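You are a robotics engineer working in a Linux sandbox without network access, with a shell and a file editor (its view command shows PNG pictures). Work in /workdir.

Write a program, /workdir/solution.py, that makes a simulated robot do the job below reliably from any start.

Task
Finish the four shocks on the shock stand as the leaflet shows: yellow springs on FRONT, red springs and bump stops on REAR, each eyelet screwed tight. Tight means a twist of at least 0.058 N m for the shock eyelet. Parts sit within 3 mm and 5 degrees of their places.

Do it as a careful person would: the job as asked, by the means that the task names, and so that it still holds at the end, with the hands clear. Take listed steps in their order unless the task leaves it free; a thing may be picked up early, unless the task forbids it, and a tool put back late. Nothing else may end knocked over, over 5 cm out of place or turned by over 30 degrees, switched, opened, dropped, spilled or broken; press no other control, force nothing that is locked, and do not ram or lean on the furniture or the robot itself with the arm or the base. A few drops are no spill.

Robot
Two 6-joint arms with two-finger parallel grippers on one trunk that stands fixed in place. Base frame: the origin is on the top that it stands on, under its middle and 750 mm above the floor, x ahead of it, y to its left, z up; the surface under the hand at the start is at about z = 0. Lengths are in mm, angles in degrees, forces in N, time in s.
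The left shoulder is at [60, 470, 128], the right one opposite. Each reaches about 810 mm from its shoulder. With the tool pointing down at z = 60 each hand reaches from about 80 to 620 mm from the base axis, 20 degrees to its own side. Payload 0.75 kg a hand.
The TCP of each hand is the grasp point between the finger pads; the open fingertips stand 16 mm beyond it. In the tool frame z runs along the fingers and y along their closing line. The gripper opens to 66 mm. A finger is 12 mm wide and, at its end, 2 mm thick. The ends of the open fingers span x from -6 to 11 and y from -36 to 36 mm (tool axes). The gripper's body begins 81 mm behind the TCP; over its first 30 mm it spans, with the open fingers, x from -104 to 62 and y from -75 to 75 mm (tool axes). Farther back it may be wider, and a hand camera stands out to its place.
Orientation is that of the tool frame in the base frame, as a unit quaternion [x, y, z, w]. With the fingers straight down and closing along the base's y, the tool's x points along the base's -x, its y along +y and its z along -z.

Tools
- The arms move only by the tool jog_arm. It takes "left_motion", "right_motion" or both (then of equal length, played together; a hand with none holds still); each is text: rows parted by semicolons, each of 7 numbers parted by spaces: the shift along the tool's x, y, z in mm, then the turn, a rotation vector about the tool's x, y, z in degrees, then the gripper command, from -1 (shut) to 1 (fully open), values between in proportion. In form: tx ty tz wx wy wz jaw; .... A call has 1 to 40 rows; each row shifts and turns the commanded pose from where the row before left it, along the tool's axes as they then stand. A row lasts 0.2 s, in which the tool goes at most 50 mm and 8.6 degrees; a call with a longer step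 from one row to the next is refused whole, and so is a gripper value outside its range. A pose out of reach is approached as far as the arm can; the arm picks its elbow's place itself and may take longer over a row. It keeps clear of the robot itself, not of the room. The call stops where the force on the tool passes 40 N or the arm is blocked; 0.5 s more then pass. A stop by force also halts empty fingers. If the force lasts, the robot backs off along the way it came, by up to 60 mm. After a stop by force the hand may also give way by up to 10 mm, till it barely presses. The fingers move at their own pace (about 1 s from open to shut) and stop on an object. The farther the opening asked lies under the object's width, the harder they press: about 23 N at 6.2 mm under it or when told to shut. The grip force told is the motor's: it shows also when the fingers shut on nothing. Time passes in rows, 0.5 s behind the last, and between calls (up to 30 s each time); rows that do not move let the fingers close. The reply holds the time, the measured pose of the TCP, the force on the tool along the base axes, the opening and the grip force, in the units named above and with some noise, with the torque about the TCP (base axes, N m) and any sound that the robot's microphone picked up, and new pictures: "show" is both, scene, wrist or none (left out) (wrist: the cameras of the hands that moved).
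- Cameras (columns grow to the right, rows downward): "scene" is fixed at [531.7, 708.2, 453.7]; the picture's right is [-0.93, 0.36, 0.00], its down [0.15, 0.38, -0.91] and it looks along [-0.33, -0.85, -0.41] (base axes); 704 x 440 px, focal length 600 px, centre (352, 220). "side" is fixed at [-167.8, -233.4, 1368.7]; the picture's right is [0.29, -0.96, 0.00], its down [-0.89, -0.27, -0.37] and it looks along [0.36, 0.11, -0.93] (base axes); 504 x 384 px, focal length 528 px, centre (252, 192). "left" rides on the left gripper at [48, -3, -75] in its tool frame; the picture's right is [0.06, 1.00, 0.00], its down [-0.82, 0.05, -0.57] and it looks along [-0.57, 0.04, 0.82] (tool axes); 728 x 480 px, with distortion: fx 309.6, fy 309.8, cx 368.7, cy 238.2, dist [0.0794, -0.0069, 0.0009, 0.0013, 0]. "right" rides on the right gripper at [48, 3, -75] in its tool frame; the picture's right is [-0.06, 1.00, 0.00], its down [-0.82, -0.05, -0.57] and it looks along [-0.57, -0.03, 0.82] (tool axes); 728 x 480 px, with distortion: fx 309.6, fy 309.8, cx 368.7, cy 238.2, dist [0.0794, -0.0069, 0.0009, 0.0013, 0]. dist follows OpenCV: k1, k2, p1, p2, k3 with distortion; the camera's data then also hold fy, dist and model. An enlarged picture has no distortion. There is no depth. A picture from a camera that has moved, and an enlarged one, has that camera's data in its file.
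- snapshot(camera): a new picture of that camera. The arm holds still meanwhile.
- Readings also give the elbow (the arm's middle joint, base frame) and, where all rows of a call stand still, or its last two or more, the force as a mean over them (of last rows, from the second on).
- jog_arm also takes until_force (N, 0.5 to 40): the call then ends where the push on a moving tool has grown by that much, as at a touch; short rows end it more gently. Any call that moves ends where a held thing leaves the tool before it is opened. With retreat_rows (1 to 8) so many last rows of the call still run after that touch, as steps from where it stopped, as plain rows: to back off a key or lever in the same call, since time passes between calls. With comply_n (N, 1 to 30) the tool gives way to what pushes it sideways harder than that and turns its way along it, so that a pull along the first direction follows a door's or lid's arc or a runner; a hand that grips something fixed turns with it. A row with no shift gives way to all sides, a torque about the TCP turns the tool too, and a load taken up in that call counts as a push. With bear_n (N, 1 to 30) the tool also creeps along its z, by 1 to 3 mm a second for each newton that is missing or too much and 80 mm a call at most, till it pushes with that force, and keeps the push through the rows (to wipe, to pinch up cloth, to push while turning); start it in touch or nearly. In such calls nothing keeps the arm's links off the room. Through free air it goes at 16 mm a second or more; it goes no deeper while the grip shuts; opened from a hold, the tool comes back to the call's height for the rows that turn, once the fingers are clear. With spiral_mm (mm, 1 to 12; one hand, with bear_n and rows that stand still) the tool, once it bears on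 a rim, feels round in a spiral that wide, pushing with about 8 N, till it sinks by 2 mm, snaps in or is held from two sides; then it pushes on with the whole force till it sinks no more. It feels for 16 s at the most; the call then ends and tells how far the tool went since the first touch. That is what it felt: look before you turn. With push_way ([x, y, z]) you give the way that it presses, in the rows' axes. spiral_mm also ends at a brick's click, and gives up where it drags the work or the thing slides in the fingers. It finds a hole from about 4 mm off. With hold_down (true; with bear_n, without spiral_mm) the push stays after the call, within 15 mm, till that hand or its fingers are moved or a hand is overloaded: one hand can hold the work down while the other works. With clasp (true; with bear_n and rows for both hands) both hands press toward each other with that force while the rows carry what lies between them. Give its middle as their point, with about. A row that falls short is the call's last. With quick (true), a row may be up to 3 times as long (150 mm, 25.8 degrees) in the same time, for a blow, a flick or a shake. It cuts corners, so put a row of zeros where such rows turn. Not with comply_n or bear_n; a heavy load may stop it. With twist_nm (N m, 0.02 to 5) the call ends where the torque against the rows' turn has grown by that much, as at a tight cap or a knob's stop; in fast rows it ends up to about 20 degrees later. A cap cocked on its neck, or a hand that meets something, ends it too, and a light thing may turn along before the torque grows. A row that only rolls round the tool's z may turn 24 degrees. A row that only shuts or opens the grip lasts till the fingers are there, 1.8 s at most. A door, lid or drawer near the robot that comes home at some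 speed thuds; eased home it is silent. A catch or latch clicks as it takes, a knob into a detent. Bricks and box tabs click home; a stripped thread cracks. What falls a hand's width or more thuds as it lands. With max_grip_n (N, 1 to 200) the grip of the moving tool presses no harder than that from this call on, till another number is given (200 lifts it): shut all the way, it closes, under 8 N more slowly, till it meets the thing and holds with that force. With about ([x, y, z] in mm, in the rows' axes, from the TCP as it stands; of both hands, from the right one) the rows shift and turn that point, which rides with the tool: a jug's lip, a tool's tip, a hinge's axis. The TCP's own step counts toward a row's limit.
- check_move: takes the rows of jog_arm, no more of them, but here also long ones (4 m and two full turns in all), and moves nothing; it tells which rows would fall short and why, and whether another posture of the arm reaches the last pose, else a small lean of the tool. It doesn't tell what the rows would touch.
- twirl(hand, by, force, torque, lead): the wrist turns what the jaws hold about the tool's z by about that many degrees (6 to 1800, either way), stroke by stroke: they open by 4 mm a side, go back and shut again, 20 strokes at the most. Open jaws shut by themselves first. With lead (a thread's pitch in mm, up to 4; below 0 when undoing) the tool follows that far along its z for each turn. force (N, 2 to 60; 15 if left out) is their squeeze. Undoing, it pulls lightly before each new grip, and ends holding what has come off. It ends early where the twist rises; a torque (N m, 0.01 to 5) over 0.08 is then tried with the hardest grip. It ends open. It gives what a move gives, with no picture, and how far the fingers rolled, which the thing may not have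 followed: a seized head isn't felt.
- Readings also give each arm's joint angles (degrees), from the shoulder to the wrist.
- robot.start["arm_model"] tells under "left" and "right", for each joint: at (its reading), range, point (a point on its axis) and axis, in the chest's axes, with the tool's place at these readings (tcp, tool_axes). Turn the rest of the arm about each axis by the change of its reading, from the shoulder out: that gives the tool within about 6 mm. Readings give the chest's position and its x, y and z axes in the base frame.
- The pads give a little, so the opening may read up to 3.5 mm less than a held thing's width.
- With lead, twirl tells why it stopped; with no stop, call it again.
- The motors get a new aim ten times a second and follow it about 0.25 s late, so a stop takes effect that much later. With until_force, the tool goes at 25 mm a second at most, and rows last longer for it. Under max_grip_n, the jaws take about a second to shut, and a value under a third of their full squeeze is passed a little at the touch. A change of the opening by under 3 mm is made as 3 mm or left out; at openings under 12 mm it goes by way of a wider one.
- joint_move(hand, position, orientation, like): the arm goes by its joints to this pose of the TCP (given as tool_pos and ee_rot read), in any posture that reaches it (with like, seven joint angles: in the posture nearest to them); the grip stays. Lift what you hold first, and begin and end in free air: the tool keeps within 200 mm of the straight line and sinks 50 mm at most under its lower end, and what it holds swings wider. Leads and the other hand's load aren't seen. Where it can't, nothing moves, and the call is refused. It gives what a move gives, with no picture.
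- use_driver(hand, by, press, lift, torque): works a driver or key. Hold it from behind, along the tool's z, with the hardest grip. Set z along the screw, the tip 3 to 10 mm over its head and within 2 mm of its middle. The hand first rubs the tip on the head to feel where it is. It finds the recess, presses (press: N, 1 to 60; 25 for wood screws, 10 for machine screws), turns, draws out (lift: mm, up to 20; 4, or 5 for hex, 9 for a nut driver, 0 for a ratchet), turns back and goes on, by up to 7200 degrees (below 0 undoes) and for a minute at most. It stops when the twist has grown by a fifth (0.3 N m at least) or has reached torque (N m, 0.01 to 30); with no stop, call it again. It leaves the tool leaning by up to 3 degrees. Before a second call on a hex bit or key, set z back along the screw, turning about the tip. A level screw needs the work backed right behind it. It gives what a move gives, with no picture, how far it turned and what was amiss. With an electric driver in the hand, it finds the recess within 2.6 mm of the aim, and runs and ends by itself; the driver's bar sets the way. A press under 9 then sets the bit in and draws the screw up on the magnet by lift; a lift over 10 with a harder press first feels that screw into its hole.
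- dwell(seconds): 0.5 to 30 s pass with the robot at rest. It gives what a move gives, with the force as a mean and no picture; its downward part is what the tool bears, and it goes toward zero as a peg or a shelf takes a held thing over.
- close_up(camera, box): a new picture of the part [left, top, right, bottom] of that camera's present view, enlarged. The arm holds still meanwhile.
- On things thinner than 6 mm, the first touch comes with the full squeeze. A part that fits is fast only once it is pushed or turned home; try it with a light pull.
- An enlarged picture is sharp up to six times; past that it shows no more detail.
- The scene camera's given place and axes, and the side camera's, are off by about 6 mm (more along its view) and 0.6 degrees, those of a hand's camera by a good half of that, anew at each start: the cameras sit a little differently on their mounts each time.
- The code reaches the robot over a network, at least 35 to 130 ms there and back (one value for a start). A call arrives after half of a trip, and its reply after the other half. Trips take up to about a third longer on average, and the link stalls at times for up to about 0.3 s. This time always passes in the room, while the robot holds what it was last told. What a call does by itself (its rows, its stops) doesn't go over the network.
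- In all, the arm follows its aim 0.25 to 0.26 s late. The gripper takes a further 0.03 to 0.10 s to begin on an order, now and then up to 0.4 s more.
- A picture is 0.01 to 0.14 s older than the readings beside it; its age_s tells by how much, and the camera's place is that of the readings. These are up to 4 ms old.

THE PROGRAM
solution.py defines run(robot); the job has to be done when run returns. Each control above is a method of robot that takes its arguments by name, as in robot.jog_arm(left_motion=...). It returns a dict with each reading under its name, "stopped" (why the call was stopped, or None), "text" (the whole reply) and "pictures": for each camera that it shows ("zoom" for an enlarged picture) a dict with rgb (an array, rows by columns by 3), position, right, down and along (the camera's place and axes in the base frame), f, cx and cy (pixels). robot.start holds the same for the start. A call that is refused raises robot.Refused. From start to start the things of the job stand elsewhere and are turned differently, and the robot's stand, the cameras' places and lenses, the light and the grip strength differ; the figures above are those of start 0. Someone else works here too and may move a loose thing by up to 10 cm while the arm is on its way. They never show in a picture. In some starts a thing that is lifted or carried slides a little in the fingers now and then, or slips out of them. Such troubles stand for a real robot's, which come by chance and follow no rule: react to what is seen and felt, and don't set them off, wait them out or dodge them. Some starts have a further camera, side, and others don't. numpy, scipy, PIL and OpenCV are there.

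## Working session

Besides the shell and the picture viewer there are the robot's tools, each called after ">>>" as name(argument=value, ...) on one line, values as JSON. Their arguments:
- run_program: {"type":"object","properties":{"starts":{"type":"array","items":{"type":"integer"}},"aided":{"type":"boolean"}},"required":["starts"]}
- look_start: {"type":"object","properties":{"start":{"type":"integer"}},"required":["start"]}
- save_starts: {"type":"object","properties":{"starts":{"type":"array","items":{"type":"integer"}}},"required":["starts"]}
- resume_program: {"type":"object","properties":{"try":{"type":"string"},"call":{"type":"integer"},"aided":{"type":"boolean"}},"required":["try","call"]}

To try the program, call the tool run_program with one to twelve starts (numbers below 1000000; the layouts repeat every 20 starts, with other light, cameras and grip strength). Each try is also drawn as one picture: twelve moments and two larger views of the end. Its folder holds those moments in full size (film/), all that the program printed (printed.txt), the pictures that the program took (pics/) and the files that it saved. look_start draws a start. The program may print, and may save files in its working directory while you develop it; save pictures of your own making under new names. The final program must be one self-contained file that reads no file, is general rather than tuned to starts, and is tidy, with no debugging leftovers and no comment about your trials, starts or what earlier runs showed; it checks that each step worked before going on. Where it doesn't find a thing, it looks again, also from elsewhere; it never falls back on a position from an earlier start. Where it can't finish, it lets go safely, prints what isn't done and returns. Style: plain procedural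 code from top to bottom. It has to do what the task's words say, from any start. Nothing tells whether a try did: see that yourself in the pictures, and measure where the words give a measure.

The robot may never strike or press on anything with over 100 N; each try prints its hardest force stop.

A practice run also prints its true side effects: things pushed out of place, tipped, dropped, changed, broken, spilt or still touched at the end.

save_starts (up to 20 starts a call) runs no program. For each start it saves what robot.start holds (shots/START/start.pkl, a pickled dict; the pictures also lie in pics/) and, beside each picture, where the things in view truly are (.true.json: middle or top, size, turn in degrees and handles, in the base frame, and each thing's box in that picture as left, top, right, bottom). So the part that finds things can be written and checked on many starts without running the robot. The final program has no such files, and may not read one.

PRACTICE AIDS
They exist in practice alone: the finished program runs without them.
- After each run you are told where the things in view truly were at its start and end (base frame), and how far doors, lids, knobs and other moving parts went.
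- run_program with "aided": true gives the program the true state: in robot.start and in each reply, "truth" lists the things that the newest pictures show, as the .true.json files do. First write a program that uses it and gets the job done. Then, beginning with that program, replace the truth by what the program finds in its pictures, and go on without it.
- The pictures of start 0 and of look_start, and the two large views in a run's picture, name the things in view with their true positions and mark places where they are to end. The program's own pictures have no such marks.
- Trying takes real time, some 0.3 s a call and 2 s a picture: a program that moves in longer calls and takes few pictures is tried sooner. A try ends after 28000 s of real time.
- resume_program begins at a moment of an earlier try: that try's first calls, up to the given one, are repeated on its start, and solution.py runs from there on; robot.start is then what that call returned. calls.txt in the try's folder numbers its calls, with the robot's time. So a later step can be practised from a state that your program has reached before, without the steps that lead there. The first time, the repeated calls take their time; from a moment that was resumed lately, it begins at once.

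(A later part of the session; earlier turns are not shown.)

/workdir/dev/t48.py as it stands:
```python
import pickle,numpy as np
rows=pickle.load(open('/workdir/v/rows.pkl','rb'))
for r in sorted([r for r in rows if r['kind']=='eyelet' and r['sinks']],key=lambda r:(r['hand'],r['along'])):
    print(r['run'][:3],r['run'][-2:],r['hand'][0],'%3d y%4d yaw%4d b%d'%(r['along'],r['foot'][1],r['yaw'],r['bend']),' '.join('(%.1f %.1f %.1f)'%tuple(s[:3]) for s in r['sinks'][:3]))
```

```bash
cd /workdir && cat src/p6_plans.py
```

```text
# ---------------------------------------------------------------- choosing grips and places

YAWS = np.arange(24) * 15 * DEG
LOWEST_PITCH, HIGHEST_PITCH = -57 * DEG, 43 * DEG
PITCHES = np.array([-56, -52, -44, -36, -27, -18, -9, 0, 9, 18, 27, 34, 38, 42]) * DEG
UPRIGHT_PITCHES = np.array([0, -10, -20, -30]) * DEG
SWERVES = np.array([0, -22, 22]) * DEG
CANTS = np.array([0, -11, 11, -22, 22, -40, 40]) * DEG
PLAY = 12.0
LEAST_ROOM = 2.5
DETOUR = 3.0
RING_LEAD = 46 * DEG


def stands(part):
    return tilt_of(part["pose"]) < (20 if part["kind"] == "eyelet" else 8) * DEG


def is_endwise(part, rotation=np.eye(3)):
    """Whether a tool so turned closes along a part's axis."""
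    return abs(part["pose"][:3, 2] @ rotation[:3, 1]) > 0.7


def hold_on(part, rotation):
    """The width at which a tool so turned takes a part, and the ends of the line in it that the pads are to cover."""
    kind, shape = part["kind"], SHAPES[part["kind"]]
    half, width = shape["height"] / 2, 2 * shape["radius"]
    if is_endwise(part, rotation):
        return shape["height"], part["pose"][:3, 3] + np.outer([-4.5, 4.5], np.cross(Z, part["pose"][:3, 2]))
    if kind == "eyelet":
        width, low, high = (7.0, 4.5, 14.0) if stands(part) else (11.0, -13.0, -4.0)
    elif "spring" in kind:
        low, high = half - 22, half
    else:
        low, high = -2.0 if kind == "cup" else 0.5 - half, half - 0.5
    return width, apply(part["pose"], np.outer([low, high], Z))


def pitch_of(tool):
    return np.arctan2(tool[2, 0], -tool[2, 2])


def effort(hand, tool, rise, points, cylinders):
    """How awkward it is to come down to a pose from a height above it. Infinite where it cannot be done."""
    angles = np.array([angles_for(hand, tool), angles_for(hand, leaned(hand, lifted(tool, rise)))])
    margin = min(np.min(angles - LOWEST_ANGLES), np.min(HIGHEST_ANGLES - angles))
    if margin < 0 or angles[0, 2] < STEADY_BEND - 8 * DEG:
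        return np.inf
    cloud = apply(tool, points)
    rooms = np.array([clearance(cloud, cylinders).min(), headroom(cloud[points[:, 2] < -14]).min(), 30.0])
    if cloud[:, 2].min() < MAT_Z - 1.5:
        rooms[2] = 2 * apart(beyond_box(cloud, WORLD["board"]), cloud[:, 2] - MAT_Z).min()
    if rooms.min() < LEAST_ROOM:
        return np.inf
    stretch = max(STEADY_BEND + 4 * DEG - angles[1, 2], 0)
    return np.sum([5, 3, 3] / rooms) + 8 / (margin / DEG + 4) + outreach(cloud) / 12 + 0.1 * abs(angles[0, 5]) + 3 * stretch


def grip_pose(part, rotation, cylinders):
    """The share of a part that the pads can cover while they keep clear of all else, and the tool's pose for it."""
    width, ends = hold_on(part, rotation)
    line = np.linspace(*ends, 12)
    tips = np.array([PAD + [x * (5.3 + 0.26 * back), y * ((width + PLAY) / 2 + out * (2 + 0.21 * back)), -back]
                     for back in (0, 3, 6, 9, 12, 16, 20) for x in (-1, 0, 1) for y in (-1, 1) for out in (0, 1)])
    tips, depth = tips @ rotation.T, np.ptp(line @ rotation[:, 2]) / 2
    depth = depth + 1.5 * (rotation[2, 2] > -0.995) if stands(part) else max(depth + 1.5, 4.0)
    best = (-1.0, None)
    for across, aside in product((0, -3, 3), (0, -2, 2, -4, 4, -5, 5)):
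        penalty = 0.015 * abs(aside) + 0.06 * abs(across)
        if best[0] + penalty > 0.97:
            continue
        place = line.mean(0) - rotation @ (PAD + [aside, across, -depth])
        while headroom(tips + place).min() < 1.6:
            place = place + 0.5 * Z
        local = (line - place) @ rotation - PAD
        inside = np.minimum(-local[:, 2], 4.5 - 0.2 * local[:, 2] - np.abs(local[:, 0]))
        cover = np.clip(inside + 0.5, 0, 2).mean() / 2 * (clearance(tips + place, cylinders).min() > LEAST_ROOM) - penalty
        if cover > best[0]:
            best = cover, pose(rotation, place)
    return best


def approaches(part, cramped):
    """The turns of the tool in which a part may be taken, each with the cost of its being pitched or askew."""
    frame = part["pose"]
    if part["kind"] == "eyelet" and stands(part):
        yaws, pitches = heading(frame) + np.array([0, np.pi]), UPRIGHT_PITCHES[:3]
    else:
        yaws = YAWS if abs(frame[2, 2]) > 0.97 else np.arctan2(frame[1, 2], frame[0, 2]) + np.array([0, np.pi])
        pitches = UPRIGHT_PITCHES if stands(part) else PITCHES
    angles = list(product(yaws, pitches, [0], [0]))
    if cramped:
        angles = list(product(yaws, PITCHES, SWERVES if len(yaws) == 2 else [0], CANTS))
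        if abs(frame[2, 2]) < 0.3 and "spring" not in part["kind"]:
            angles += product(yaws + np.pi / 2, PITCHES[3:-3], SWERVES / 2, [0])
    return [(rot(downward(yaw)[:, 0] * cant) @ downward(yaw + swerve, pitch), np.abs([pitch, swerve, cant]) @ [0.5, 4, 4])
            for yaw, pitch, swerve, cant in angles]


def grips(part, cramped):
    """For each hand and each angle between fingers and part, the best way to take it: effort, hand and tool's pose."""
    frame, best = part["pose"], {}
    cylinders = np.vstack([obstacles([part]), *part.get("pegs", [])])
    ends = [frame, frame @ HALF_TURN] if "spring" in part["kind"] and frame[2, 2] < 0.3 else [frame]
    for end, (rotation, cost) in product(ends, approaches(part, cramped)):
        cover, tool = grip_pose(dict(part, pose=end), rotation, cylinders)
        if cover < 0.15:
            continue
        for failed in part["failed grips"]:
            cost += 2.0 * (np.abs(failed[:3, :3] - rotation).max() < 0.3) + (abs(failed[:3, 1] @ rotation[:, 1]) > 0.99)
        slant = round(np.arctan2(*(end[:3, 2] @ rotation)[[0, 2]]) / (4 * DEG))
        points = hand_points(hold_on(part, rotation)[0] + PLAY)
        for hand in HANDS:
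            total = cost + 0.25 / cover + effort(hand, tool, 35, points, cylinders) + 0.2 * (hand != WORLD["working"])
            key = hand, slant, is_endwise(part, rotation)
            if total < best.get(key, (np.inf,))[0]:
                best[key] = total, hand, tool
    return sorted(best.values(), key=first)


def as_held(part, tool):
    """The part in the tool's frame, once the fingers have closed on it."""
    frame = inverse(tool) @ part["pose"]
    upward = PAD - frame[:3, 3] if "spring" in part["kind"] else -Z
    if part["kind"] not in ("cup", "eyelet") and frame[:3, 2] @ upward < 0:
        frame = frame @ HALF_TURN
    axis = unit(frame[:3, 2] * (Y if is_endwise(part, tool) else X + Z))
    return {"kind": part["kind"], "pose": pose(align(frame[:3, 2], axis) @ frame[:3, :3], frame[:3, 3] * (X + Z)),
            "width": hold_on(part, tool)[0]}


def underside(part):
    return apply(part["pose"], -Z * SHAPES[part["kind"]]["height"] / 2)


def placing(held, yaw, tilt, place):
    """The pose of the tool that tips the held part so far about the closing line and rests it on a place."""
    rotation = downward(yaw)
    if not is_endwise(held):
        rotation = align(rotation @ held["pose"][:3, 2], rot(rotation[:, 1] * tilt) @ Z) @ rotation
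    height = -lowest_point(SHAPES[held["kind"]], rotation @ held["pose"][:3, :3])
    return pose(rotation, place + Z * height - rotation @ held["pose"][:3, 3])


def on_shock(hand, held, shock, yaw, level):
    """The pose of the tool that has the held part on a shock's axis with its underside at a level."""
    place = np.r_[shock["foot"][:2], level]
    return leaned(hand, placing(held, yaw, 0.0, place), place, STEADY_BEND, 1.5)


def plan_mounting(hand, held, shock):
    """The effort of putting the held part on a shock, the yaw for it, and the level at which to let go."""
    kind, best = held["kind"], (np.inf, None, None)
    yaws, seat = YAWS, seat_level(kind, shock)
    if kind == "eyelet":
        ring = heading(placing(held, 0.0, 0.0, np.zeros(3)) @ held["pose"])
        yaws, seat = heading(WORLD["stand frame"]) - ring + RING_LEAD + np.array([-0.5, 0.5]) * np.pi, seat + ENGAGED
    excess = max(abs(pitch_of(placing(held, 0.0, 0.0, np.zeros(3))) / DEG + 10) - 24, 0)
    if excess > 8 or is_endwise(held):
        return best
    points, cylinders = hand_points(held["width"] + 5), obstacles()
    for yaw in yaws:
        lean = tilt_of(on_shock(hand, held, shock, yaw, tip_level(shock) + 8) @ held["pose"])
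        if lean > (6 if kind == "eyelet" else 1) * DEG:
            continue
        for level in np.arange(seat, max(seat, min(seat + 26, entry_level(kind, shock) - 14)) + 0.1, 2):
            cost = effort(hand, on_shock(hand, held, shock, yaw, level), tip_level(shock) + 20 - level, points, cylinders)
            total = cost + (level - seat) / 30 + 0.2 * lean / DEG + 0.5 * excess
            best = min(best, (total, yaw, level), key=first)
            if cost < 1.4:
                break
    return best


def free_spots(hands):
    """A few places on the mat with room round them, where these hands work well."""
    places = CELLS[::10, ::10].reshape(-1, 2)
    places = places[beyond_box(places, WORLD["board"]) < -30]
    cylinders = np.vstack([obstacles(), [[*place, 25, 0] for place in WORLD["pegs"]]])
    room = np.minimum((np.linalg.norm(places[:, None] - cylinders[:, :2], axis=2) - cylinders[:, 2]).min(1),
                      beyond_box(places, WORLD["stand"]))
    reach = np.max([np.abs(np.linalg.norm(places - ARM[hand]["shoulder"][:2], axis=1) - 380) for hand in hands], 0)
    costs, spots = 60 / np.clip(room, 1, 90) + (reach / 130) ** 2 + 100 * (room < 28), []
    while len(spots) < 5 and costs.min() < 100:
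        spots.append((costs.min() / 2, np.r_[places[costs.argmin()], MAT_Z]))
        costs[np.linalg.norm(places - spots[-1][1][:2], axis=1) < 40] = np.inf
    return spots


def resting(held, yaw, tilt, spot):
    """The pose of the tool for letting go of a part on the mat, and how far the part then still has to fall."""
    tool = placing(held, yaw, tilt, spot)
    fall = max(MAT_Z + 0.8 - apply(tool, hand_points(held["width"]))[:, 2].min(), 0)
    return lifted(tool, fall), fall


def regrip_effort(hand, part, yaw, points, cylinders):
    """The effort of taking a part that was laid down with the fingers pitched far enough to turn it up."""
    turns = downward(yaw, 40 * DEG), downward(yaw + np.pi, -52 * DEG)
    return min(effort(hand, grip_pose(part, turn, cylinders)[1], 35, points, cylinders) for turn in turns)


def plan_setting_down(hand, held, spots):
    """The effort of putting the held part on the mat so that it is better to take, with place, yaw and tilt.

    It is stood upright if the hand can be pitched that far, else laid on its side, and else left upside down.
    """
    best, lying = (np.inf, None, None, None), 97 if held["kind"] == "eyelet" else 90
    points, cylinders = hand_points(held["width"] + PLAY), obstacles()
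    for degrees, extra in (([0, 4, -4, 8, -8], 0), ([lying, -lying, lying - 4.5, 4.5 - lying], 0), ([180], 3 * DETOUR)):
        tilts = [tilt for tilt in np.array(degrees) * DEG
                 if LOWEST_PITCH < pitch_of(placing(held, 0.0, tilt, np.zeros(3))) < HIGHEST_PITCH]
        for tilt, (spot_cost, spot), yaw in product(tilts[:3], spots, YAWS[::2]):
            tool, fall = resting(held, yaw, tilt, spot)
            cost = effort(hand, tool, 35, points, cylinders) + spot_cost + min(6 * abs(tilt), DETOUR) + extra + fall / 3
            if abs(tilt) > 1 and cost < best[0]:
                part = {"kind": held["kind"], "pose": tool @ held["pose"]}
                cost += regrip_effort(hand, part, yaw + np.pi * (tilt < 0), points, cylinders)
            best = min(best, (cost, spot, yaw, tilt), key=first)
        if best[0] < np.inf:
            break
    return best


def hand_beside(shock):
    return "left" if shock["foot"][1] > 0 else "right"


def best_grip(part, shock, cramped):
    """The effort, the hand and the pose of its tool that bring a part to a shock, or nearer to it."""
    choices, best = grips(part, cramped), (np.inf, None, None)
    spots = {hand: free_spots((hand, hand_beside(shock))) for hand in HANDS}
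    for cost, hand, tool in choices:
        if cost < best[0]:
            best = min(best, (cost + plan_mounting(hand, as_held(part, tool), shock)[0], hand, tool), key=first)
    for cost, hand, tool in choices:
        if cost + DETOUR + 0.5 < best[0]:
            cost += DETOUR + plan_setting_down(hand, as_held(part, tool), spots[hand])[0]
            best = min(best, (cost, hand, tool), key=first)
    return best


def choose_grip(part, shock):
    """The hand and the pose for taking a part: square to it if there is room, and else askew or by its ends."""
    for cramped in (len(part["failed grips"]) > 1, True):
        cost, hand, tool = best_grip(part, shock, cramped)
        if hand is not None:
            note("grip", hand, cost, heading(tool) / DEG, pitch_of(tool) / DEG, cramped)  #D
            return hand, tool
    forget(part)
    WORLD["searched"].append((part["kind"], part["pose"][:3, 3]))
    raise Trouble("no hand can take the %s where it lies" % part["kind"])
```

```bash
cd /workdir && cat src/p7_work.py src/p8_screw.py src/p9_run.py
```

```text
# ---------------------------------------------------------------- handling the parts

SWINGS = np.outer([8, 16, 8, 0, -8, -16, -8, 0], SPIN) * DEG
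RUBBER_GRIP = 8


def holds_something(hand):
    return ARM[hand]["opening"] == 0 and ARM[hand]["gap"] > 2.5


def let_go(hand):
    """Opens the fingers a little and draws them straight up off the part."""
    arm = ARM[hand]
    set_opening(hand, min(arm["held"]["width"] + PLAY, FULL_GAP))
    arm["held"] = None
    slide(hand, lifted(true_tool(hand), 15), PAD, False)


def add_loose_part(kind, frame):
    WORLD["parts"].append({"kind": kind, "pose": frame, "strength": np.inf, "seen": True, "failed grips": []})
    return WORLD["parts"][-1]


def pick(hand, part, grip):
    """Takes a last look at a part, grips it, and lifts it off its peg or whatever it rests on."""
    arm, shape, centre = ARM[hand], SHAPES[part["kind"]], part["pose"][:3, 3]
    width = hold_on(part, grip)[0]
    rise = part_points(part)[:, 2].max() + 4 - apply(grip, hand_points(width))[:, 2].min()
    arm["opening"] = width + PLAY
    travel(hand, lifted(grip, rise + 12), rest=3)
    view = enlarge(look(hand), centre, 45 + 0.7 * shape["height"])
    frame, score, share = fit_shape(shape, part["pose"], [view], [0.7, 0.7, 0.3, 1, 1, 2],
                                    screens=[(stand_shape(), WORLD["stand frame"])])
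    note("last look", frame[:3, 3] - centre, score, share)  #D
    keep("last", dict(part), [view], frame)  #D
    part["failed grips"].append(grip)
    if share < 0.15:
        raise Trouble("the %s is no longer where it was" % part["kind"])
    grip = shift((frame[:3, 3] - centre) * [1, 1, 0]) @ grip
    part["pose"] = shift((frame[:3, 3] - centre) * [1, 1, 0]) @ part["pose"]
    hover(hand, lifted(grip, rise), PAD, 1.2, 3)
    free = arm["force"][2]
    offset = slide(hand, grip, PAD, False)
    for _ in range(2):
        if abs(offset[2]) > 1.3 and arm["force"][2] < free + 10:
            offset = nudge(hand, grip, PAD, False)
    if offset[2] > (7 if "spring" in part["kind"] else 3):
        raise Trouble("the fingers did not get down round the %s" % part["kind"])
    set_opening(hand, 0.0, max_grip_n=RUBBER_GRIP if part["kind"] == "bump stop" else 200)
    note("shut", offset_from(hand, grip, PAD), arm["gap"])  #D
    if not holds_something(hand):
        raise Trouble("the fingers closed without the %s" % part["kind"])
    arm["held"] = as_held(part, true_tool(hand))
    forget(part)
    if tilt_of(part["pose"]) < 45 * DEG and part["kind"] not in ("collar", "cup") and part["strength"] < np.inf:
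        peg = [*underside(part)[:2], 0.85 * shape["radius"], min(PEG_TOP, MAT_Z + 0.8 * shape["height"])]
        WORLD["lumps"].append(peg)
    tops = [tip_level(shock) for shock in WORLD["shocks"] if np.linalg.norm(shock["foot"][:2] - centre[:2]) < 10]
    height = max([30 if "spring" in part["kind"] else 14] + [top + 8 + shape["height"] / 2 - centre[2] for top in tops])
    slide(hand, lifted(grip, height), PAD, False)


def check_held(hand, views):
    """Measures how the part really sits between the fingers. Returns by how much it had turned, or None if unseen."""
    if not holds_something(hand):
        raise Trouble("the %s has slipped out of the fingers" % ARM[hand]["held"]["kind"])
    held, tool = ARM[hand]["held"], tool_in(views[0])
    shape, expected, axes = SHAPES[held["kind"]], tool @ held["pose"], tool[:3, :3]
    screens = [(stand_shape(), WORLD["stand frame"])]
    near = fit_shape(shape, expected, views, [0.8, 0.8, 0.5, 1, 2.5, 3], axes, screens)
    frames = [tool @ turn_about(PAD - 5 * Z, Y * turn * DEG) @ held["pose"] for turn in range(-48, 49, 6)]
    far = search(shape, frames, views, [axes[:, 0] * 8, axes[:, 2] * 12], [3, 0.8, 3, 1.5, 10, 10], axes, screens)
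    frame, score, share = far if far[1] > near[1] + 0.15 * abs(near[1]) + 3 else near
    note("held", (inverse(tool) @ frame)[:3, 3] - held["pose"][:3, 3], rotvec(axes.T @ frame[:3, :3] @ expected[:3, :3].T @ axes) / DEG, near[1:], far[1:])  #D
    keep("held", dict(held), views, frame)  #D
    if share < 0.13:
        return None
    held["pose"] = inverse(tool) @ frame
    return np.arccos(min(frame[:3, 2] @ expected[:3, 2], 1))


def set_down(hand, taker):
    """Puts the held part on the mat, to be taken anew by the same hand or another."""
    held = ARM[hand]["held"]
    for _ in range(3):
        cost, spot, yaw, tilt = plan_setting_down(hand, held, free_spots((hand, taker)))
        if spot is None:
            raise Trouble("there is no place to put the %s down" % held["kind"])
        note("set down", spot, yaw / DEG, tilt / DEG, pitch_of(placing(held, yaw, tilt, spot)) / DEG, cost)  #D
        travel(hand, placing(held, yaw, tilt, spot + Z * 25), rest=3)
        views = look_twice(hand, apply(true_tool(hand), held["pose"][:3, 3]), 45 + SHAPES[held["kind"]]["height"])
        if (check_held(hand, views) or 0) < 3 * DEG:
            break
    goal, tip = resting(held, yaw, tilt, spot)[0], underside(held)
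    hover(hand, lifted(goal, 9), tip, 3.0, 2)
    height = sink(hand, goal, tip)[2]
    for _ in range(3):
        if height > 0.7:
            height = sink(hand, lifted(goal, -1), tip)[2] - 1
    add_loose_part(held["kind"], true_tool(hand) @ held["pose"])
    let_go(hand)


def thread(hand, shock, yaw, release):
    """Takes the held part down a shock to a level. Returns False, with the part lifted off again, if it jams."""
    def at(level):
        return on_shock(hand, held, shock, yaw, level)

    held = ARM[hand]["held"]
    kind, tip, entry, above = held["kind"], underside(held), entry_level(held["kind"], shock), tip_level(shock) + 4
    on_body = entry < tip_level(shock)
    if not hover(hand, at(above), tip, 1.5 if on_body else 0.8):
        return False
    for attempt in range(4 * on_body):
        if attempt:
            slide(hand, at(entry + 18), tip, False)
        if np.hypot(*slide(hand, at(entry + 4), tip)[:2]) < 1.2:
            break
    depth, wanted = 0.0, min(entry - release, 9)
    for attempt in range(5):
        aim = min(max(depth, 0) + 8, wanted + 4)
        if kind == "collar" or on_body and attempt > 1:
            offset = sink(hand, at(entry - aim), tip, SWINGS)
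        elif attempt and not on_body:
            offset = sink(hand, at(entry - aim), tip, stirring(hand, at(entry), tip))
        else:
            offset = sink(hand, at(entry - aim), tip)
        depth = aim - offset[2]
        if depth < 1.5 and np.hypot(*offset[:2]) > 3:
            break
        if kind == "eyelet" and depth > 1.5:
            check_held(hand, look_twice(hand, np.r_[shock["foot"][:2], entry], 90))
            depth = entry - apply(true_tool(hand), underside(held))[2]
            note("depth", depth)  #D
        if depth > wanted - 1.8:
            if release < entry - depth - 2:
                slide(hand, at(release), tip, False)
            return True
    note("blocked")  #D
    slide(hand, at(above + 6), tip, False)
    return False


def mount(hand, shock):
    """Puts the held part on a shock. Returns False, still holding it, if that cannot be done with this grip."""
    held = ARM[hand]["held"]
    kind, above = held["kind"], tip_level(shock) + 4
    for _ in range(5):
        cost, yaw, release = plan_mounting(hand, held, shock)
        if yaw is None:
            return False
        note("mount", kind, shock["along"], yaw / DEG, release - seat_level(kind, shock), cost, angles_for(hand, on_shock(hand, held, shock, yaw, above))[2] / DEG)  #D
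        travel(hand, on_shock(hand, held, shock, yaw, above + 12), rest=3)
        views = look_twice(hand, np.r_[shock["foot"][:2], above + SHAPES[kind]["height"] / 2 - 12], 110)
        turned_by = check_held(hand, views)
        if turned_by is None:
            return False
        if not fit_stand(views, 5, [(SHAPES[kind], true_tool(hand) @ held["pose"])]):
            find_stand(take_overview())
        elif turned_by < 4 * DEG and thread(hand, shock, yaw, release):
            let_go(hand)
            return True
    return False


def pose_on_shock(kind, shock, views, levels, tilts):
    """The best fit of a part that is on a shock with its underside near one of some levels."""
    shape = SHAPES[kind]
    spins = range(0, 180, 15) if kind == "eyelet" else range(0, 360, 45) if "spring" in kind else [0]
    frames = [pose(rot(tilt) @ rot(Z * spin * DEG), [*shock["foot"][:2], level + shape["height"] / 2])
              for level in levels for tilt in tilts for spin in spins]
    spread = [0.4, 0.4, 3, 2, 2, 20] if len(tilts) == 1 else [1.5, 1.5, 3, 8, 8, 20]
    frame, score, share = search(shape, frames, views, [Z * 6], spread, screens=[(stand_shape(), WORLD["stand frame"])])
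    note("on shock", kind, frame[:3, 3] - [*shock["foot"][:2], seat_level(kind, shock) + shape["height"] / 2], rotvec(frame[:3, :3]) / DEG, score, share)  #D
    keep("seat", {"kind": kind}, views, frame)  #D
    return frame, score, share


def is_seated(kind, shock, frame):
    height = frame[2, 3] - SHAPES[kind]["height"] / 2 - seat_level(kind, shock)
    return tilt_of(frame) < 6 * DEG and height < (5.5 if kind == "eyelet" or "spring" in kind else 1.8)


def inspect(hand, kind, shock):
    """The pose of the part just put on a shock, or None. Looks from more sides unless it is plainly in its place."""
    views, seat, entry = [], seat_level(kind, shock), entry_level(kind, shock)
    middle = np.r_[shock["foot"][:2], (seat + entry + SHAPES[kind]["height"]) / 2]
    for _ in range(3):
        views.append(look_at(hand, middle, 120, 42 * DEG, views, [shock]))
        frame, score, share = pose_on_shock(kind, shock, views, [seat + 2], [np.zeros(3)])
        if share > 0.9 * LEAST_SHARE[kind] and is_seated(kind, shock, frame):
            return frame
    tilts = [np.zeros(3)] + [rot(Z * turn * DEG)[0] * 13 * DEG for turn in range(0, 360, 60) if "spring" not in kind]
    cocked = pose_on_shock(kind, shock, views, np.arange(entry - 3, seat - 3, -11), tilts)
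    frame, score, share = max((frame, score, share), cocked, key=lambda fit: fit[1])
    return frame if share > 0.65 * LEAST_SHARE[kind] else None


def bring_part(kind, shock):
    """One round of taking a part and bringing it onto a shock, or onto the mat on its way there."""
    part = find_part(kind)
    hand, grip = choose_grip(part, shock)
    pick(hand, part, grip)
    if not mount(hand, shock):
        set_down(hand, hand_beside(shock))
        return
    frame = inspect(hand, kind, shock)
    if frame is None:
        WORLD["lost"].append((kind, shock["foot"]))
        raise Trouble("the %s has not stayed on the shock" % kind)
    if not is_seated(kind, shock, frame):
        add_loose_part(kind, frame)["stuck on"] = shock
        raise Trouble("the %s has got stuck on its way down" % kind)
    shock["parts"][kind] = seat_level(kind, shock) + ENGAGED * (kind == "eyelet")
    shock.update(ring=heading(frame), turned=0.0)


def recover():
    """After a mishap, puts down what is still held, and opens fingers that have lost their part."""
    for hand in HANDS:
        arm = ARM[hand]
        if arm["held"] is not None and holds_something(hand):
            set_down(hand, hand)
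        elif arm["opening"] == 0:
            if arm["held"] is not None:
                WORLD["lost"].append((arm["held"]["kind"], true_tool(hand)[:3, 3]))
            arm["held"] = None
            set_opening(hand, 30.0)
# ---------------------------------------------------------------- screwing the eyelets on

THREAD_LENGTH = 4 * 360 * DEG
TIGHT = 0.10
TWIST_PER_ANGLE = 0.0035 / DEG
PAD_WINDUP = 3.5 * DEG
SCREW_GRIP = 18
SCREW_OPENING = 26.0
ON_AXIS = np.array([0.0, 0.0, 14.5])


def roll(hand, opening, turn):
    """Opens or shuts the fingers, and then turns the tool about its own axis."""
    arm, count = ARM[hand], int(abs(turn) / (23.5 * DEG)) + 1
    arm.update(opening=opening, aim=arm["aim"] @ pose(rot(Z * turn), [0, 0, 0]))
    jog(hand, [np.zeros(6)] + [np.r_[np.zeros(5), turn / DEG / count]] * count, max_grip_n=SCREW_GRIP)


def ring_grip(hand, shock):
    """The pose of the tool that has its axis on the shaft and its pads on the flats of the eyelet's ring."""
    still_up = ENGAGED * max(1 - shock["turned"] / THREAD_LENGTH, 0)
    ring = np.r_[shock["foot"][:2], seat_level("eyelet", shock) + still_up + 22]
    tools = [leaned(hand, pose(downward(shock["ring"] + half), ring + ON_AXIS), ring, 35 * DEG, 1.0) for half in (0, np.pi)]
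    return min(tools, key=lambda tool: abs(angles_for(hand, tool)[5]))


def settle(hand, grip, way):
    """Lowers (way 1) or lifts (way -1) the open fingers to the height of a grip, and leaves the shoulder unstrained."""
    arm = ARM[hand]
    for _ in range(5):
        if way * offset_from(hand, grip, ON_AXIS)[2] > 1.2:
            turn = way * max(abs(shoulder_turn(hand, grip, ON_AXIS)), 0.2 * DEG)
            play(hand, [joints(hand, arm["aim"]) + LIFT * turn * share for share in (0.5, 1)])
    play(hand, [joints(hand, arm["aim"]) - LIFT * FRICTION * way])
    note("settle", way, offset_from(hand, grip, ON_AXIS))  #D
    return offset_from(hand, grip, ON_AXIS)


def reach_ring(hand, shock):
    """Looks how the eyelet stands, and puts the open fingers round its ring."""
    seat = seat_level("eyelet", shock)
    ARM[hand]["opening"] = SCREW_OPENING
    travel(hand, raised(hand, ring_grip(hand, shock), ON_AXIS, 26), rest=3)
    views = look_twice(hand, np.r_[shock["foot"][:2], seat], 110)
    if not fit_stand(views, 5):
        find_stand(take_overview())
        raise Trouble("the stand was not where it had been")
    frame, _, share = pose_on_shock("eyelet", shock, views, [seat + 2], [np.zeros(3)])
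    if share > 0.65 * LEAST_SHARE["eyelet"]:
        shock["ring"] = heading(frame)
    grip = ring_grip(hand, shock)
    note("ring", hand, shock["ring"] / DEG, 180 - tilt_of(grip) / DEG, angles_for(hand, grip) / DEG)  #D
    for _ in range(4):
        hover(hand, raised(hand, grip, ON_AXIS, 10), ON_AXIS, 1.0)
        sink(hand, grip, ON_AXIS)
        if np.abs(settle(hand, grip, 1) * [1, 1, 0.7]).max() < 2:
            return
    raise Trouble("the fingers do not come to rest round the eyelet")


def mean_twist(hand):
    """The wrist's twist against a forward turn, friction included, as the mean of several readings."""
    readings = [ARM[hand]["twist"]]
    for _ in range(3):
        jog(hand, [])
        readings.append(ARM[hand]["twist"])
    note("twists", np.array(readings))  #D
    return np.mean(readings)


def turn_until_tight(hand, shock):
    """Turns the ring by half turns, and from the thread's end on by small steps, until it is tight.

    It goes on until the ring is in line with the stand, if that takes little more. Returns the twist reached.
    """
    arm = ARM[hand]
    roll(hand, SCREW_OPENING, -15 * DEG)
    roll(hand, SCREW_OPENING, 15 * DEG)
    frictions, twist = [mean_twist(hand)] * 2, 0.0
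    roll(hand, 0.0, 0.0)
    flats = arm["gap"]
    while shock["turned"] < 2.5 * THREAD_LENGTH:
        grip = ring_grip(hand, shock)
        offset = offset_from(hand, grip, ON_AXIS)
        askew = wrap(heading(true_tool(hand)) + PAD_WINDUP - heading(WORLD["stand frame"]) - np.pi / 2, np.pi)
        nearly_in_line, pried = 2 * DEG < askew < 30 * DEG, arm["gap"] > flats + 1.0
        note("screw", shock["turned"] / DEG, joints(hand, arm["read"])[5] / DEG, arm["gap"], arm["twist"], twist, offset, askew / DEG)  #D
        if twist > (0.8 if pried else 2 if nearly_in_line else 1) * TIGHT:
            note("tight", shock["turned"] / DEG, arm["gap"], np.array(frictions), twist, askew / DEG)  #D
            return twist
        if not 4.5 < arm["gap"] < 8.5 or np.hypot(*offset[:2]) > 4.5:
            raise Trouble("the fingers are not on the flats of the eyelet")
        back = np.pi * (joints(hand, arm["aim"])[5] > (60 if twist < 0.04 else 135) * DEG)
        if back or abs(offset[2]) > 3.5:
            roll(hand, SCREW_OPENING, -back)
            height = offset_from(hand, grip, ON_AXIS)[2]
            if abs(height) > 2.5:
                settle(hand, grip, np.sign(height))
        step = min(askew if nearly_in_line else max((1.3 * TIGHT - twist) / TWIST_PER_ANGLE, 4 * DEG), 18 * DEG)
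        if twist < 0.7 * TIGHT:
            step = max(step, min(THREAD_LENGTH - shock["turned"], 95 * DEG - joints(hand, arm["aim"])[5]))
        shock["turned"] += step
        roll(hand, 0.0, step)
        if shock["turned"] < THREAD_LENGTH + DEG and arm["twist"] < np.median(frictions) + 0.06:
            frictions.append(arm["twist"])
            twist = 0.0
        else:
            twist = mean_twist(hand) - np.median(frictions)
    raise Trouble("the eyelet turns without getting tight")


def screw_on(shock):
    """Screws a shock's eyelet tight, and looks whether it has come all the way down."""
    hand = max(HANDS, key=lambda hand: tilt_of(ring_grip(hand, shock)))
    reach_ring(hand, shock)
    twist = turn_until_tight(hand, shock)
    shock["ring"] = heading(true_tool(hand))
    set_opening(hand, SCREW_OPENING)
    slide(hand, lifted(true_tool(hand), 15), ON_AXIS, False)
    frame = inspect(hand, "eyelet", shock)
    if frame is None or frame[2, 3] - SHAPES["eyelet"]["height"] / 2 > seat_level("eyelet", shock) + 1.6:
        raise Trouble("the eyelet is not down on its cup")
    shock["tight"] = True
    print("The eyelet of %s is tight at %.2f N m." % (name_of(shock), twist))
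# ---------------------------------------------------------------- the job

def set_up(robot):
    set_up_arms(robot)
    unknown = (np.array([200.0, -400.0]), np.array([500.0, 400.0]))
    WORLD.update({"robot": robot, "board": unknown, "stand": unknown, "stand found": False, "shocks": [], "parts": [],
                  "lumps": [[350.0, 0.0, 250.0, 150.0]], "leaflet": (515.0, -400.0, 400.0), "pegs": None,
                  "searched": [], "lost": [], "surveys": 0, "working": None})


def name_of(shock):
    return "the %s %s shock" % ("outer" if abs(shock["along"]) > 50 else "inner", shock["kind"])


def persist(action, is_done, rounds, *arguments):
    """Repeats an action until it has had its effect, and clears up after each mishap. Returns whether it has."""
    for _ in range(rounds):
        try:
            recover()
            if is_done():
                return True
            action(*arguments)
        except (Trouble, ValueError, WORLD["robot"].Refused) as trouble:
            print("Mishap: %s." % trouble)
            note("TROUBLE", traceback.format_exc(-2) if not isinstance(trouble, Trouble) else trouble)  #D
    return is_done()


def begin():
    for hand in HANDS:
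        park(hand)
    survey()


def assemble():
    """Takes the leaflet's steps in their order, and stops at one that cannot be finished."""
    if not persist(begin, lambda: WORLD["pegs"] is not None, 3):
        return
    for kind in STEPS:
        for shock in sorted(missing(kind), key=lambda shock: shock["foot"][1]):
            checkpoint("%s%d" % (kind.replace(" ", ""), shock["along"]))  #D
            if not persist(bring_part, lambda: kind in shock["parts"], 12, kind, shock):
                return
            checkpoint("screw%d" % shock["along"]) if kind == "eyelet" else None  #D
            if kind == "eyelet" and not persist(screw_on, lambda: shock["tight"], 8, shock):
                return


def report():
    undone = ["%s on %s" % (kind, name_of(shock)) for kind in STEPS for shock in missing(kind)]
    undone += ["tightening the eyelet of " + name_of(shock) for shock in WORLD["shocks"] if not shock["tight"]]
    if not WORLD["shocks"]:
        print("Not done: anything, since the shock stand was not found.")
    else:
        print("Not done: %s." % "; ".join(undone) if undone else "All four shocks are finished.")


def run(robot):
    set_up(robot)
    assemble()
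    persist(lambda: park(WORLD["working"]), lambda: WORLD["working"] is None, 3)
    report()
```

```bash
cd /workdir && python3 dev/t47.py 040 2>&1 | tail -5; python3 dev/t48.py 2>&1 | tail -30; sed -n 85,102p runs/040_start217/log.txt | cut -c1-200; cat dev/r6.py
```

```text
eyelet left 21 first ok 0.9 never 0
   in at once: rad,tan [-0.29  0.1 ] [0.39 0.27]
   later: 2 [0.08 0.12] [0.01 0.09]  first touch at [0.48 0.53] [0.47 0.57]
eyelet right 15 first ok 1.0 never 0
   in at once: rad,tan [-0.25 -0.29] [0.28 0.42]
40_ 03 l  28 y  57 yaw 316 b42 (-0.0 0.7 3.4)
40_ 08 l  28 y  57 yaw -43 b42 (-0.5 0.5 3.3)
40_ 00 l  28 y -51 yaw -43 b36 (0.4 -0.8 6.2) (0.2 0.0 3.6)
40_ 11 l  28 y  58 yaw -43 b57 (-0.4 0.7 3.1)
040 62 l  28 y -51 yaw -43 b37 (-0.1 0.1 3.1)
040 71 l  28 y  58 yaw 315 b43 (-0.1 0.3 3.1)
40_ 03 l  84 y 114 yaw -44 b60 (0.4 0.2 3.1)
40_ 10 l  84 y 114 yaw -43 b60 (0.1 0.5 3.4)
40_ 03 l  84 y 113 yaw -44 b71 (0.2 0.5 3.2)
40_ 08 l  84 y 113 yaw 315 b59 (-0.7 0.3 3.6)
40_ 00 l  84 y   4 yaw -43 b41 (0.3 -0.9 3.6)
40_ 11 l  84 y 114 yaw -43 b72 (-0.2 0.4 3.4)
040 62 l  84 y   4 yaw -43 b42 (-0.5 0.5 3.7)
040 71 l  84 y 114 yaw -43 b60 (0.3 0.3 3.0)
040 79 l  84 y  14 yaw 315 b42 (-0.3 0.2 3.0)
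40_ 03 r -84 y -53 yaw 135 b43 (-0.3 -0.5 3.0)
40_ 10 r -84 y -53 yaw 136 b40 (0.1 -0.4 3.2)
40_ 03 r -84 y -54 yaw-223 b46 (0.8 -0.5 3.1)
40_ 08 r -84 y -54 yaw 136 b42 (0.2 -0.4 3.4)
40_ 00 r -84 y-163 yaw -43 b69 (0.7 -0.2 3.5)
40_ 11 r -84 y -53 yaw 135 b40 (-0.1 -0.1 3.2)
040 62 r -84 y-163 yaw 135 b71 (-0.9 -0.3 2.9)
040 71 r -84 y -53 yaw 136 b40 (0.0 -0.5 3.5)
040 79 r -84 y-153 yaw 135 b71 (0.2 -0.4 3.5)
40_ 08 r -28 y   1 yaw 136 b27 (-0.5 -0.2 3.3)
40_ 00 r -28 y-107 yaw-223 b57 (0.8 -0.7 3.5)
040 62 r -28 y-107 yaw-223 b57 (0.1 -0.7 3.1)
040 71 r -28 y   2 yaw 135 b26 (-0.2 0.3 3.1)
040 79 r -28 y -97 yaw 135 b57 (0.2 -0.7 3.4)
040 79 r  28 y -41 yaw 135 b44 (0.1 -0.5 3.2)
 169  377 nudge [ 0.19 -0.31  0.41] [ 0.00  0.53  1.79 -0.15 -2.27  1.15] [ 0.09  0.15 -0.26 -0.23  0.24 -0.24] [ 1.20 -0.10  2.40] 25.80
 171  381 nudge [-0.92  0.32 -4.96] [ 0.00 -0.82 -1.44  0.04  1.99 -1.08] [-0.02  0.69 -0.18 -0.06  0.25 -0.42] [ 1.90 -2.00 -1.60] 38.90
 174  384 on shock collar [-0.13  0.18  0.03] [-0.31 -0.39 -0.00] 58.69 0.45
 174  384 == checkpoint collar84
 174  384 SURVEY
 219  480 examine collar [ 430.61  245.73   20.50] [ 414.35  246.92   30.42] 62.82 0.54 0.18
 227  498 examine collar [ 443.69 -107.61   20.50] [ 428.57 -126.80   30.39] 48.75 0.48 0.16
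 235  515 examine collar [ 144.21  377.61    4.50] [ 127.01  370.12   17.53] 90.05 0.42 0.14
 243  530 examine collar [ 429.14 -133.90   20.50] [ 429.94 -127.60   23.21] 18.68 0.53 0.17
 249  542 examine collar [ 465.24 -324.66    4.50] [ 475.46 -307.05   14.70] 80.02 0.07 0.02
 255  556 examine collar [ 569.47 -137.51    4.50] [ 560.36 -122.57   12.54] 84.50 0.50 0.16
 261  570 examine collar [ 517.58 -187.56    4.50] [ 503.81 -167.82   13.66] 75.15 0.25 0.08
 269  587 examine collar [ 311.89  428.69    4.50] [ 317.70  443.72   11.93] 53.69 0.27 0.09
 269  587 SURVEY
 316  687 examine collar [ 453.88  241.06   20.50] [ 446.93  248.43   31.21] 93.31 0.00 0.15
 324  706 examine collar [ 178.34 -326.91    4.50] [ 181.40 -324.17   13.65] 88.09 0.02 0.01
 332  721 examine collar [ 125.31  373.62    4.50] [ 105.36  369.88   13.29] 91.60 0.71 0.23
 338  735 examine collar [ 507.97  239.65    4.50] [ 498.66  220.51   31.63] 72.35 1.12 0.37
# start <100 plain; 100-199 plants; 200-299 drops + forced odd grips; 300-399 drops
N=start_no(); _rng=np.random.default_rng(N)
DROPS={k:int(_rng.integers(1,3)) for k in STEPS if 200<=N<400 and _rng.random()<(0.9 if 'spring' in k or k=='eyelet' or N<300 else 0.6)}
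ARMED=[None]; IDLE=[0]; ODD=set()
_pick=pick
def pick(hand,part,grip):
    _pick(hand,part,grip); k=part['kind']; IDLE[0]=0
    if k in DROPS:
        DROPS[k]-=1
        if DROPS[k]==0: ARMED[0]=hand
class Dropper(Spy):
    def jog_arm(s,**k):
        h=ARMED[0]
        if h and h+'_motion' in k and k[h+'_motion'].count(';')>5:
            ARMED[0]=None; rows=[r.split() for r in k[h+'_motion'].split(';')]
            n=int(_rng.integers(1,min(len(rows)-3,33) if _rng.random()<0.65 else min(len(rows)-3,7))); jaw='%.3f'%(2*(ARM[h]['gap']+8)/66-1)
            rows=rows[:n]+[r[:6]+[jaw] for r in rows[n:n+3]]+[['0']*6+[jaw]]*3+[['0']*6+['-1']]
            CALLS[0]+=1; r=dict(s.r.jog_arm(**{h+'_motion':';'.join(' '.join(r) for r in rows)}))
            note('!! DROP',ARM[h]['held']['kind'],n,np.array(r[h+'_tool_pos']),brief(r)[:200])
            r['stopped']='practice drop'; return r
        return Spy.__getattr__(s,'jog_arm')(**k)
def survey():
    IDLE[0]+=1
    if IDLE[0]>4: raise RuntimeError('too many surveys')
    note('SURVEY'); _survey()
_choose=choose_grip; _approaches=approaches
def choose_grip(part,shock):
    global approaches
    if 200<=N<300 and abs(part['pose'][2,2])<0.3 and part['kind'] not in ODD and part['kind'] not in('cup','collar'):
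        ODD.add(part['kind'])
        approaches=lambda p,c:[(r,k) for r,k in _approaches(p,True) if (abs(r[2,1])>0.55 if 'spring' in p['kind'] else is_endwise(p,r))]
        cost,hand,tool=best_grip(part,shock,True); approaches=_approaches
        note('ODD grip',part['kind'],hand,cost)
        if hand: return hand,tool
    return _choose(part,shock)
def plant(kind,spot):
    spot=np.array(spot,float); hand='left' if spot[1]>0 else 'right'
    part=max([p for p in WORLD['parts'] if p['kind']==kind],key=lambda p:p['pose'][1,3]*SIDE[hand])
    if not examine(part): return note('NOPLANT')
    G=[g for g in grips(part,False) if g[1]==hand]; best=(np.inf,)
    G+=[g for g in grips(part,True) if g[1]==hand and abs(g[2][2,1])<0.01] if abs(spot[1])>300 else []
    for c,_,grip in G:
        held=as_held(part,grip); pts,cyl=hand_points(held['width']+PLAY),obstacles([part]); t=np.pi*(part['pose'][2,2]<-0.5)
        best=min([best]+[(c+effort(hand,placing(held,y,t,spot),35,pts,cyl),grip,y,t) for y in YAWS],key=first)
    if best[0]==np.inf: return note('NOPLANT',kind,spot)
    _,grip,yaw,t=best; pick(hand,part,grip); held=ARM[hand]['held']
    goal=placing(held,yaw,t,spot+Z*2); travel(hand,lifted(goal,15),rest=3); slide(hand,goal,PAD); let_go(hand)
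    note('PLANTED',kind,spot); WORLD['lost'].append((kind,spot+[70,0,0]))
_begin=begin
def begin():
    _begin()
    if 100<=N<200:
        s=1 if N%2 else -1
        plant('cup',[140,-110*s,0]); plant('cup',[130,100*s,0]); plant('collar',[154,-364*s,0]); plant('collar',[150,160*s,0])
_run=run
def run(robot):
    note('drops',DROPS)
    try: _run(Dropper(robot))
    except Exception: note(traceback.format_exc()); print(traceback.format_exc(-3))
    note('END')
```

```bash
cd /workdir && sed -n 305,335p runs/040_start208/log.txt | cut -c1-200; echo ------; sed -n 488,512p runs/040_start203/log.txt | cut -c1-200; echo; for s in 62 71 79 103 110; do grep -E "tight" runs/040_start$s/log.txt | cut -c1-140; done
```

```text
 569 1225 hover [-0.65 -0.17 -2.54]
 570 1227 hover [ 1.00  0.17  0.82]
 571 1228 nudge [-0.98  0.30 -2.47] [ 0.00 -0.61  3.47  0.14 -2.94  0.00] [ 0.03  0.67 -0.66  0.16  0.69  0.03] [ 4.00  6.10  3.10] 22.60
 572 1229 nudge [-0.48 -0.01 -2.24] [ 0.00 -0.85  3.44 -0.22 -3.29  0.00] [-0.02  0.46 -0.35  0.13  0.39 -0.09] [ 4.30  5.70  2.30] 22.60
 573 1230 nudge [-0.96 -0.39 -1.82] [ 0.00 -0.50  2.91 -0.10 -2.91  0.00] [ 0.01  0.07  0.21  0.10 -0.04  0.05] [ 4.20  5.80  1.20] 22.60
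 574 1232 nudge [ 0.18  0.39  1.20] [ 0.00  0.00  2.17 -0.13 -2.44  0.00] [-0.04 -0.01 -0.20  0.10  0.12 -0.09] [-0.10  0.40 -0.10] 22.60
 575 1233 sink [-0.04 -0.16  2.02] 5 [-1.70 -1.40  0.50] 22.60
 576 1235 sink [-0.42  0.32  2.12] 5 [-2.10 -3.10  0.30] 22.60
 577 1237 nudge [ 0.78 -0.19 -1.96] [ 0.00 -0.94  4.53 -0.14 -4.92  0.00] [-0.01  0.55 -0.55 -0.14  0.45  0.00] [ 3.80  5.00  1.10] 22.60
 578 1240 nudge [-0.54  0.59  0.26] [ 0.00  0.00  2.59  0.14 -3.01  0.00] [ 0.02 -0.06  0.04  0.15 -0.08 -0.02] [ 3.20  3.90  3.30] 22.60
 580 1242 nudge [-0.07  0.39 -3.20] [ 0.00 -0.55 -2.04  0.01  2.59  0.00] [-0.00  0.32  0.09  0.08 -0.20 -0.06] [-0.40  0.10 -2.60] 35.70
 583 1246 on shock long spring [-0.25  0.17  1.47] [-0.56 -0.36 -1.03] 19.42 0.27
 583 1246 == checkpoint longspring-28
 591 1257 examine long spring [ 429.79  189.20   54.00] [ 429.80  189.69   53.41] 0.31 1.34 0.24
 591 1259 grip left 2.25 -30.00 -20.00 False
 594 1264 last look [-0.07  0.42 -0.03] 33.03 0.29
 595 1265 hover [-0.62  1.20  1.25]
 596 1266 hover [ 1.08 -0.36  0.46]
 597 1267 nudge [ 0.65 -0.28 -0.23] [ 0.00  0.74  1.91  0.03 -2.81  0.00] [-0.05  0.17 -0.21  0.23  0.11 -0.25] [ 1.40 -0.70  1.70] 35.90
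 598 1268 nudge [ 0.06 -0.74  0.04] [ 0.00  0.96  1.54  0.09 -2.54  0.00] [-0.02  0.08 -0.11 -0.08  0.02  0.06] [ 0.30 -1.00  3.10] 35.90
 599 1269 shut [ 0.56 -0.06 -0.95] 23.20
 600 1272 nudge [-0.42 -0.07 -1.95] [ 0.00 -1.41 -1.15 -0.32  2.34  0.00] [-0.03  0.25 -0.02 -0.02  0.06  0.07] [-0.20 -0.10 -2.40] 23.20
 601 1274 nudge [ 0.31  0.15 -4.49] [ 0.00 -1.36 -1.58 -0.07  2.63  0.00] [ 0.01  0.66 -0.17  0.06  0.13  0.05] [-0.30  0.90 -2.70] 23.20
 601 1274 mount long spring -28.00 285.00 0.00 1.31 43.17
 606 1284 held [-0.24 -0.20  0.66] [ 0.02 -0.79 -0.55] (40.82 0.27) (55.93 0.30)
 606 1284 stand [-0.01 -0.12 -0.01] [-0.01  0.01 -0.07] 34.06 0.24
 607 1286 hover [ 1.08 -0.22 -1.11]
 608 1288 nudge [-0.98  0.68 -5.38] [ 0.00 -0.77  3.72 -0.20 -3.03  0.00] [ 0.00  0.28  0.46 -0.09 -0.15 -0.13] [ 4.50 -7.40  2.70] 23.20
 609 1288 nudge [-0.35  0.44 -2.86] [ 0.00 -0.56  2.41  0.02 -2.43  0.49] [ 0.02  0.26  0.04 -0.04  0.08 -0.07] [ 4.10 -7.70  0.70] 23.20
 610 1289 nudge [ 0.43 -0.12  0.86] [ 0.00 -0.32  2.44 -0.03 -2.45  0.00] [ 0.00  0.20 -0.52  0.05  0.42  0.10] [ 2.80 -5.60  0.40] 23.20
 611 1291 nudge [-1.36 -0.58 -0.78] [ 0.00  0.00  2.55 -0.16 -2.47  0.48] [ 0.03 -0.02  0.21 -0.40 -0.13  0.10] [ 2.00 -5.30  1.20] 23.20
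------
 955 1895 last look [-0.10 -0.07  0.01] 69.47 0.71
 956 1896 hover [ 0.98 -0.13 -2.44]
 957 1897 nudge [ 1.11  0.38  0.92] [ 0.00  1.77  0.38  0.24 -1.40 -1.39] [-0.01 -0.17 -0.09 -0.11 -0.10 -0.35] [ 0.30 -0.70  2.30] 22.60
 958 1898 shut [ 0.38  0.64  0.62] 9.90
 959 1900 nudge [ 0.84  0.68 -0.14] [ 0.00 -1.44 -0.43 -0.09  1.76  1.17] [ 0.04  0.21 -0.37 -0.10  0.15 -0.34] [ 0.60  0.30 -3.30] 9.90
 959 1900 set down [240.00 -90.00  16.00] 120.00 0.00 -55.62 2.26
 964 1910 held [ 0.15 -0.01  0.24] [ 0.01  0.22  0.05] (40.58 0.42) (40.98 0.42)
 965 1912 hover [ 1.17  0.31  0.23]
 966 1914 sink [-0.83 -2.31  0.61] 5 [-2.50 -1.10  2.00] 9.90
 968 1918 nudge [ 1.27  0.05 -1.06] [ 0.00 -2.31 -0.28 -1.54  0.82  2.91] [-0.04  0.30 -0.54 -0.72  0.11  0.66] [-0.30 -0.10 -3.60] 22.90
 974 1927 examine eyelet [239.23 -92.09  32.29] [239.24 -93.39  30.13] 0.14 1.75 0.46
 974 1927 grip right 2.44 -156.35 -10.00 False
 977 1931 last look [-0.09 -0.00  0.01] 48.16 0.58
 978 1932 hover [ 0.22  0.90 -1.19]
 979 1933 nudge [ 0.39  0.75  0.27] [ 0.00  1.34  1.01 -0.03 -1.91 -0.32] [-0.03  0.23 -0.41  0.02  0.35 -0.22] [-0.10 -0.90  1.70] 18.90
 980 1934 shut [ 0.36  0.62 -0.21] 5.90
 981 1936 nudge [-0.51  1.44 -0.67] [ 0.00 -1.51 -0.59  0.01  1.75  0.00] [ 0.06  0.29 -0.31  0.18  0.10  0.12] [ 0.10  1.30 -2.40] 5.90
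 981 1936 mount eyelet -84.00 -223.76 3.00 0.99 46.38
 985 1942 held [ 0.14 -0.14 -0.05] [ 0.07  0.14 -0.29] (34.51 0.49) (34.62 0.49)
 985 1943 stand [ 0.03 -0.08 -0.00] [ 0.02 -0.01  0.04] 138.02 0.30
 986 1945 hover [ 1.22  1.04  0.01]
 987 1946 hover [ 1.12 -1.05 -3.96]
 988 1948 hover [ 0.20  0.53 -0.80]
 989 1950 sink [ 0.79 -0.46  3.12] 5 [-1.90 -4.80  3.10] 5.90
 992 1953 held [-0.06 -0.16  0.03] [ 0.10 -0.05 -0.17] (35.91 0.51) (35.92 0.51)

 655 1340 tight 1489.81 6.60 [ 0.03  0.03  0.07  0.05  0.07  0.08  0.07  0.09  0.05  0.10] 0.15 0.50
 792 1644 tight 1490.76 6.60 [ 0.03  0.03  0.06  0.03  0.04  0.03  0.03  0.03  0.04] 0.17 0.13
 884 1833 tight 1491.40 6.60 [ 0.04  0.04  0.06  0.05  0.04  0.05  0.02  0.03  0.07] 0.14 -0.22
 975 2002 tight 1491.12 6.60 [ 0.04  0.04  0.06  0.06  0.08  0.06  0.05  0.05  0.05  0.08  0.09] 0.15 0.45
 598 1184 tight 1488.98 6.50 [ 0.04  0.04  0.09  0.10  0.09  0.09  0.07  0.07  0.08  0.07] 0.15 1.43
 722 1406 tight 1544.33 6.50 [ 0.04  0.04  0.07  0.05  0.04  0.05  0.09  0.07  0.06  0.03  0.10] 0.11 -53.84
 802 1566 tight 1491.05 6.20 [ 0.05  0.05  0.05  0.07  0.05  0.04  0.05  0.05  0.07  0.08  0.06] 0.14 0.18
 909 1772 tight 1491.22 6.50 [ 0.03  0.03  0.08  0.06  0.07  0.09  0.05  0.04  0.06  0.03  0.06] 0.15 -0.11
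 596 1185 tight 1508.36 6.30 [ 0.05  0.05  0.03  0.03  0.06  0.04  0.04  0.05  0.04  0.06] 0.12 -18.01
 678 1354 tight 1489.26 6.60 [ 0.05  0.05  0.04  0.06  0.08  0.04  0.05  0.05  0.07  0.05] 0.15 0.33
 846 1698 tight 1490.74 6.40 [ 0.05  0.05  0.08  0.04  0.06  0.06  0.05  0.05  0.08] 0.17 0.87
1006 2006 tight 1489.21 6.30 [ 0.02  0.02  0.07  0.05  0.06  0.06  0.08  0.02  0.02] 0.16 0.24
 750 1624 tight 1503.86 6.30 [ 0.06  0.06  0.03  0.07  0.10  0.02  0.07  0.08  0.06  0.05] 0.14 -13.59
 875 1879 tight 1491.57 6.30 [ 0.07  0.07  0.09  0.11  0.04  0.06  0.07  0.12  0.08  0.08] 0.13 0.07
 952 2033 tight 1490.94 6.70 [ 0.06  0.06  0.04  0.10  0.09  0.05  0.09  0.04  0.10  0.07  0.10] 0.13 -0.31
1029 2193 tight 1490.64 5.90 [ 0.08  0.08  0.10  0.07  0.06  0.07  0.09  0.10  0.06  0.05  0.10] 0.12 0.20
 634 1260 tight 1490.21 6.70 [ 0.05  0.05  0.02  0.04  0.08  0.05  0.05  0.07  0.08  0.05] 0.15 0.20
 740 1493 tight 1509.13 7.00 [ 0.03  0.03  0.08  0.08  0.06  0.08  0.10  0.09  0.12  0.07  0.02] 0.15 -17.80
 830 1672 tight 1489.64 6.30 [ 0.05  0.05  0.07  0.07  0.07  0.09  0.09  0.09  0.06  0.10] 0.11 0.22
 906 1834 tight 1489.19 6.70 [ 0.05  0.05  0.06  0.05  0.05  0.05  0.09  0.07  0.07  0.11  0.09] 0.16 0.18
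```

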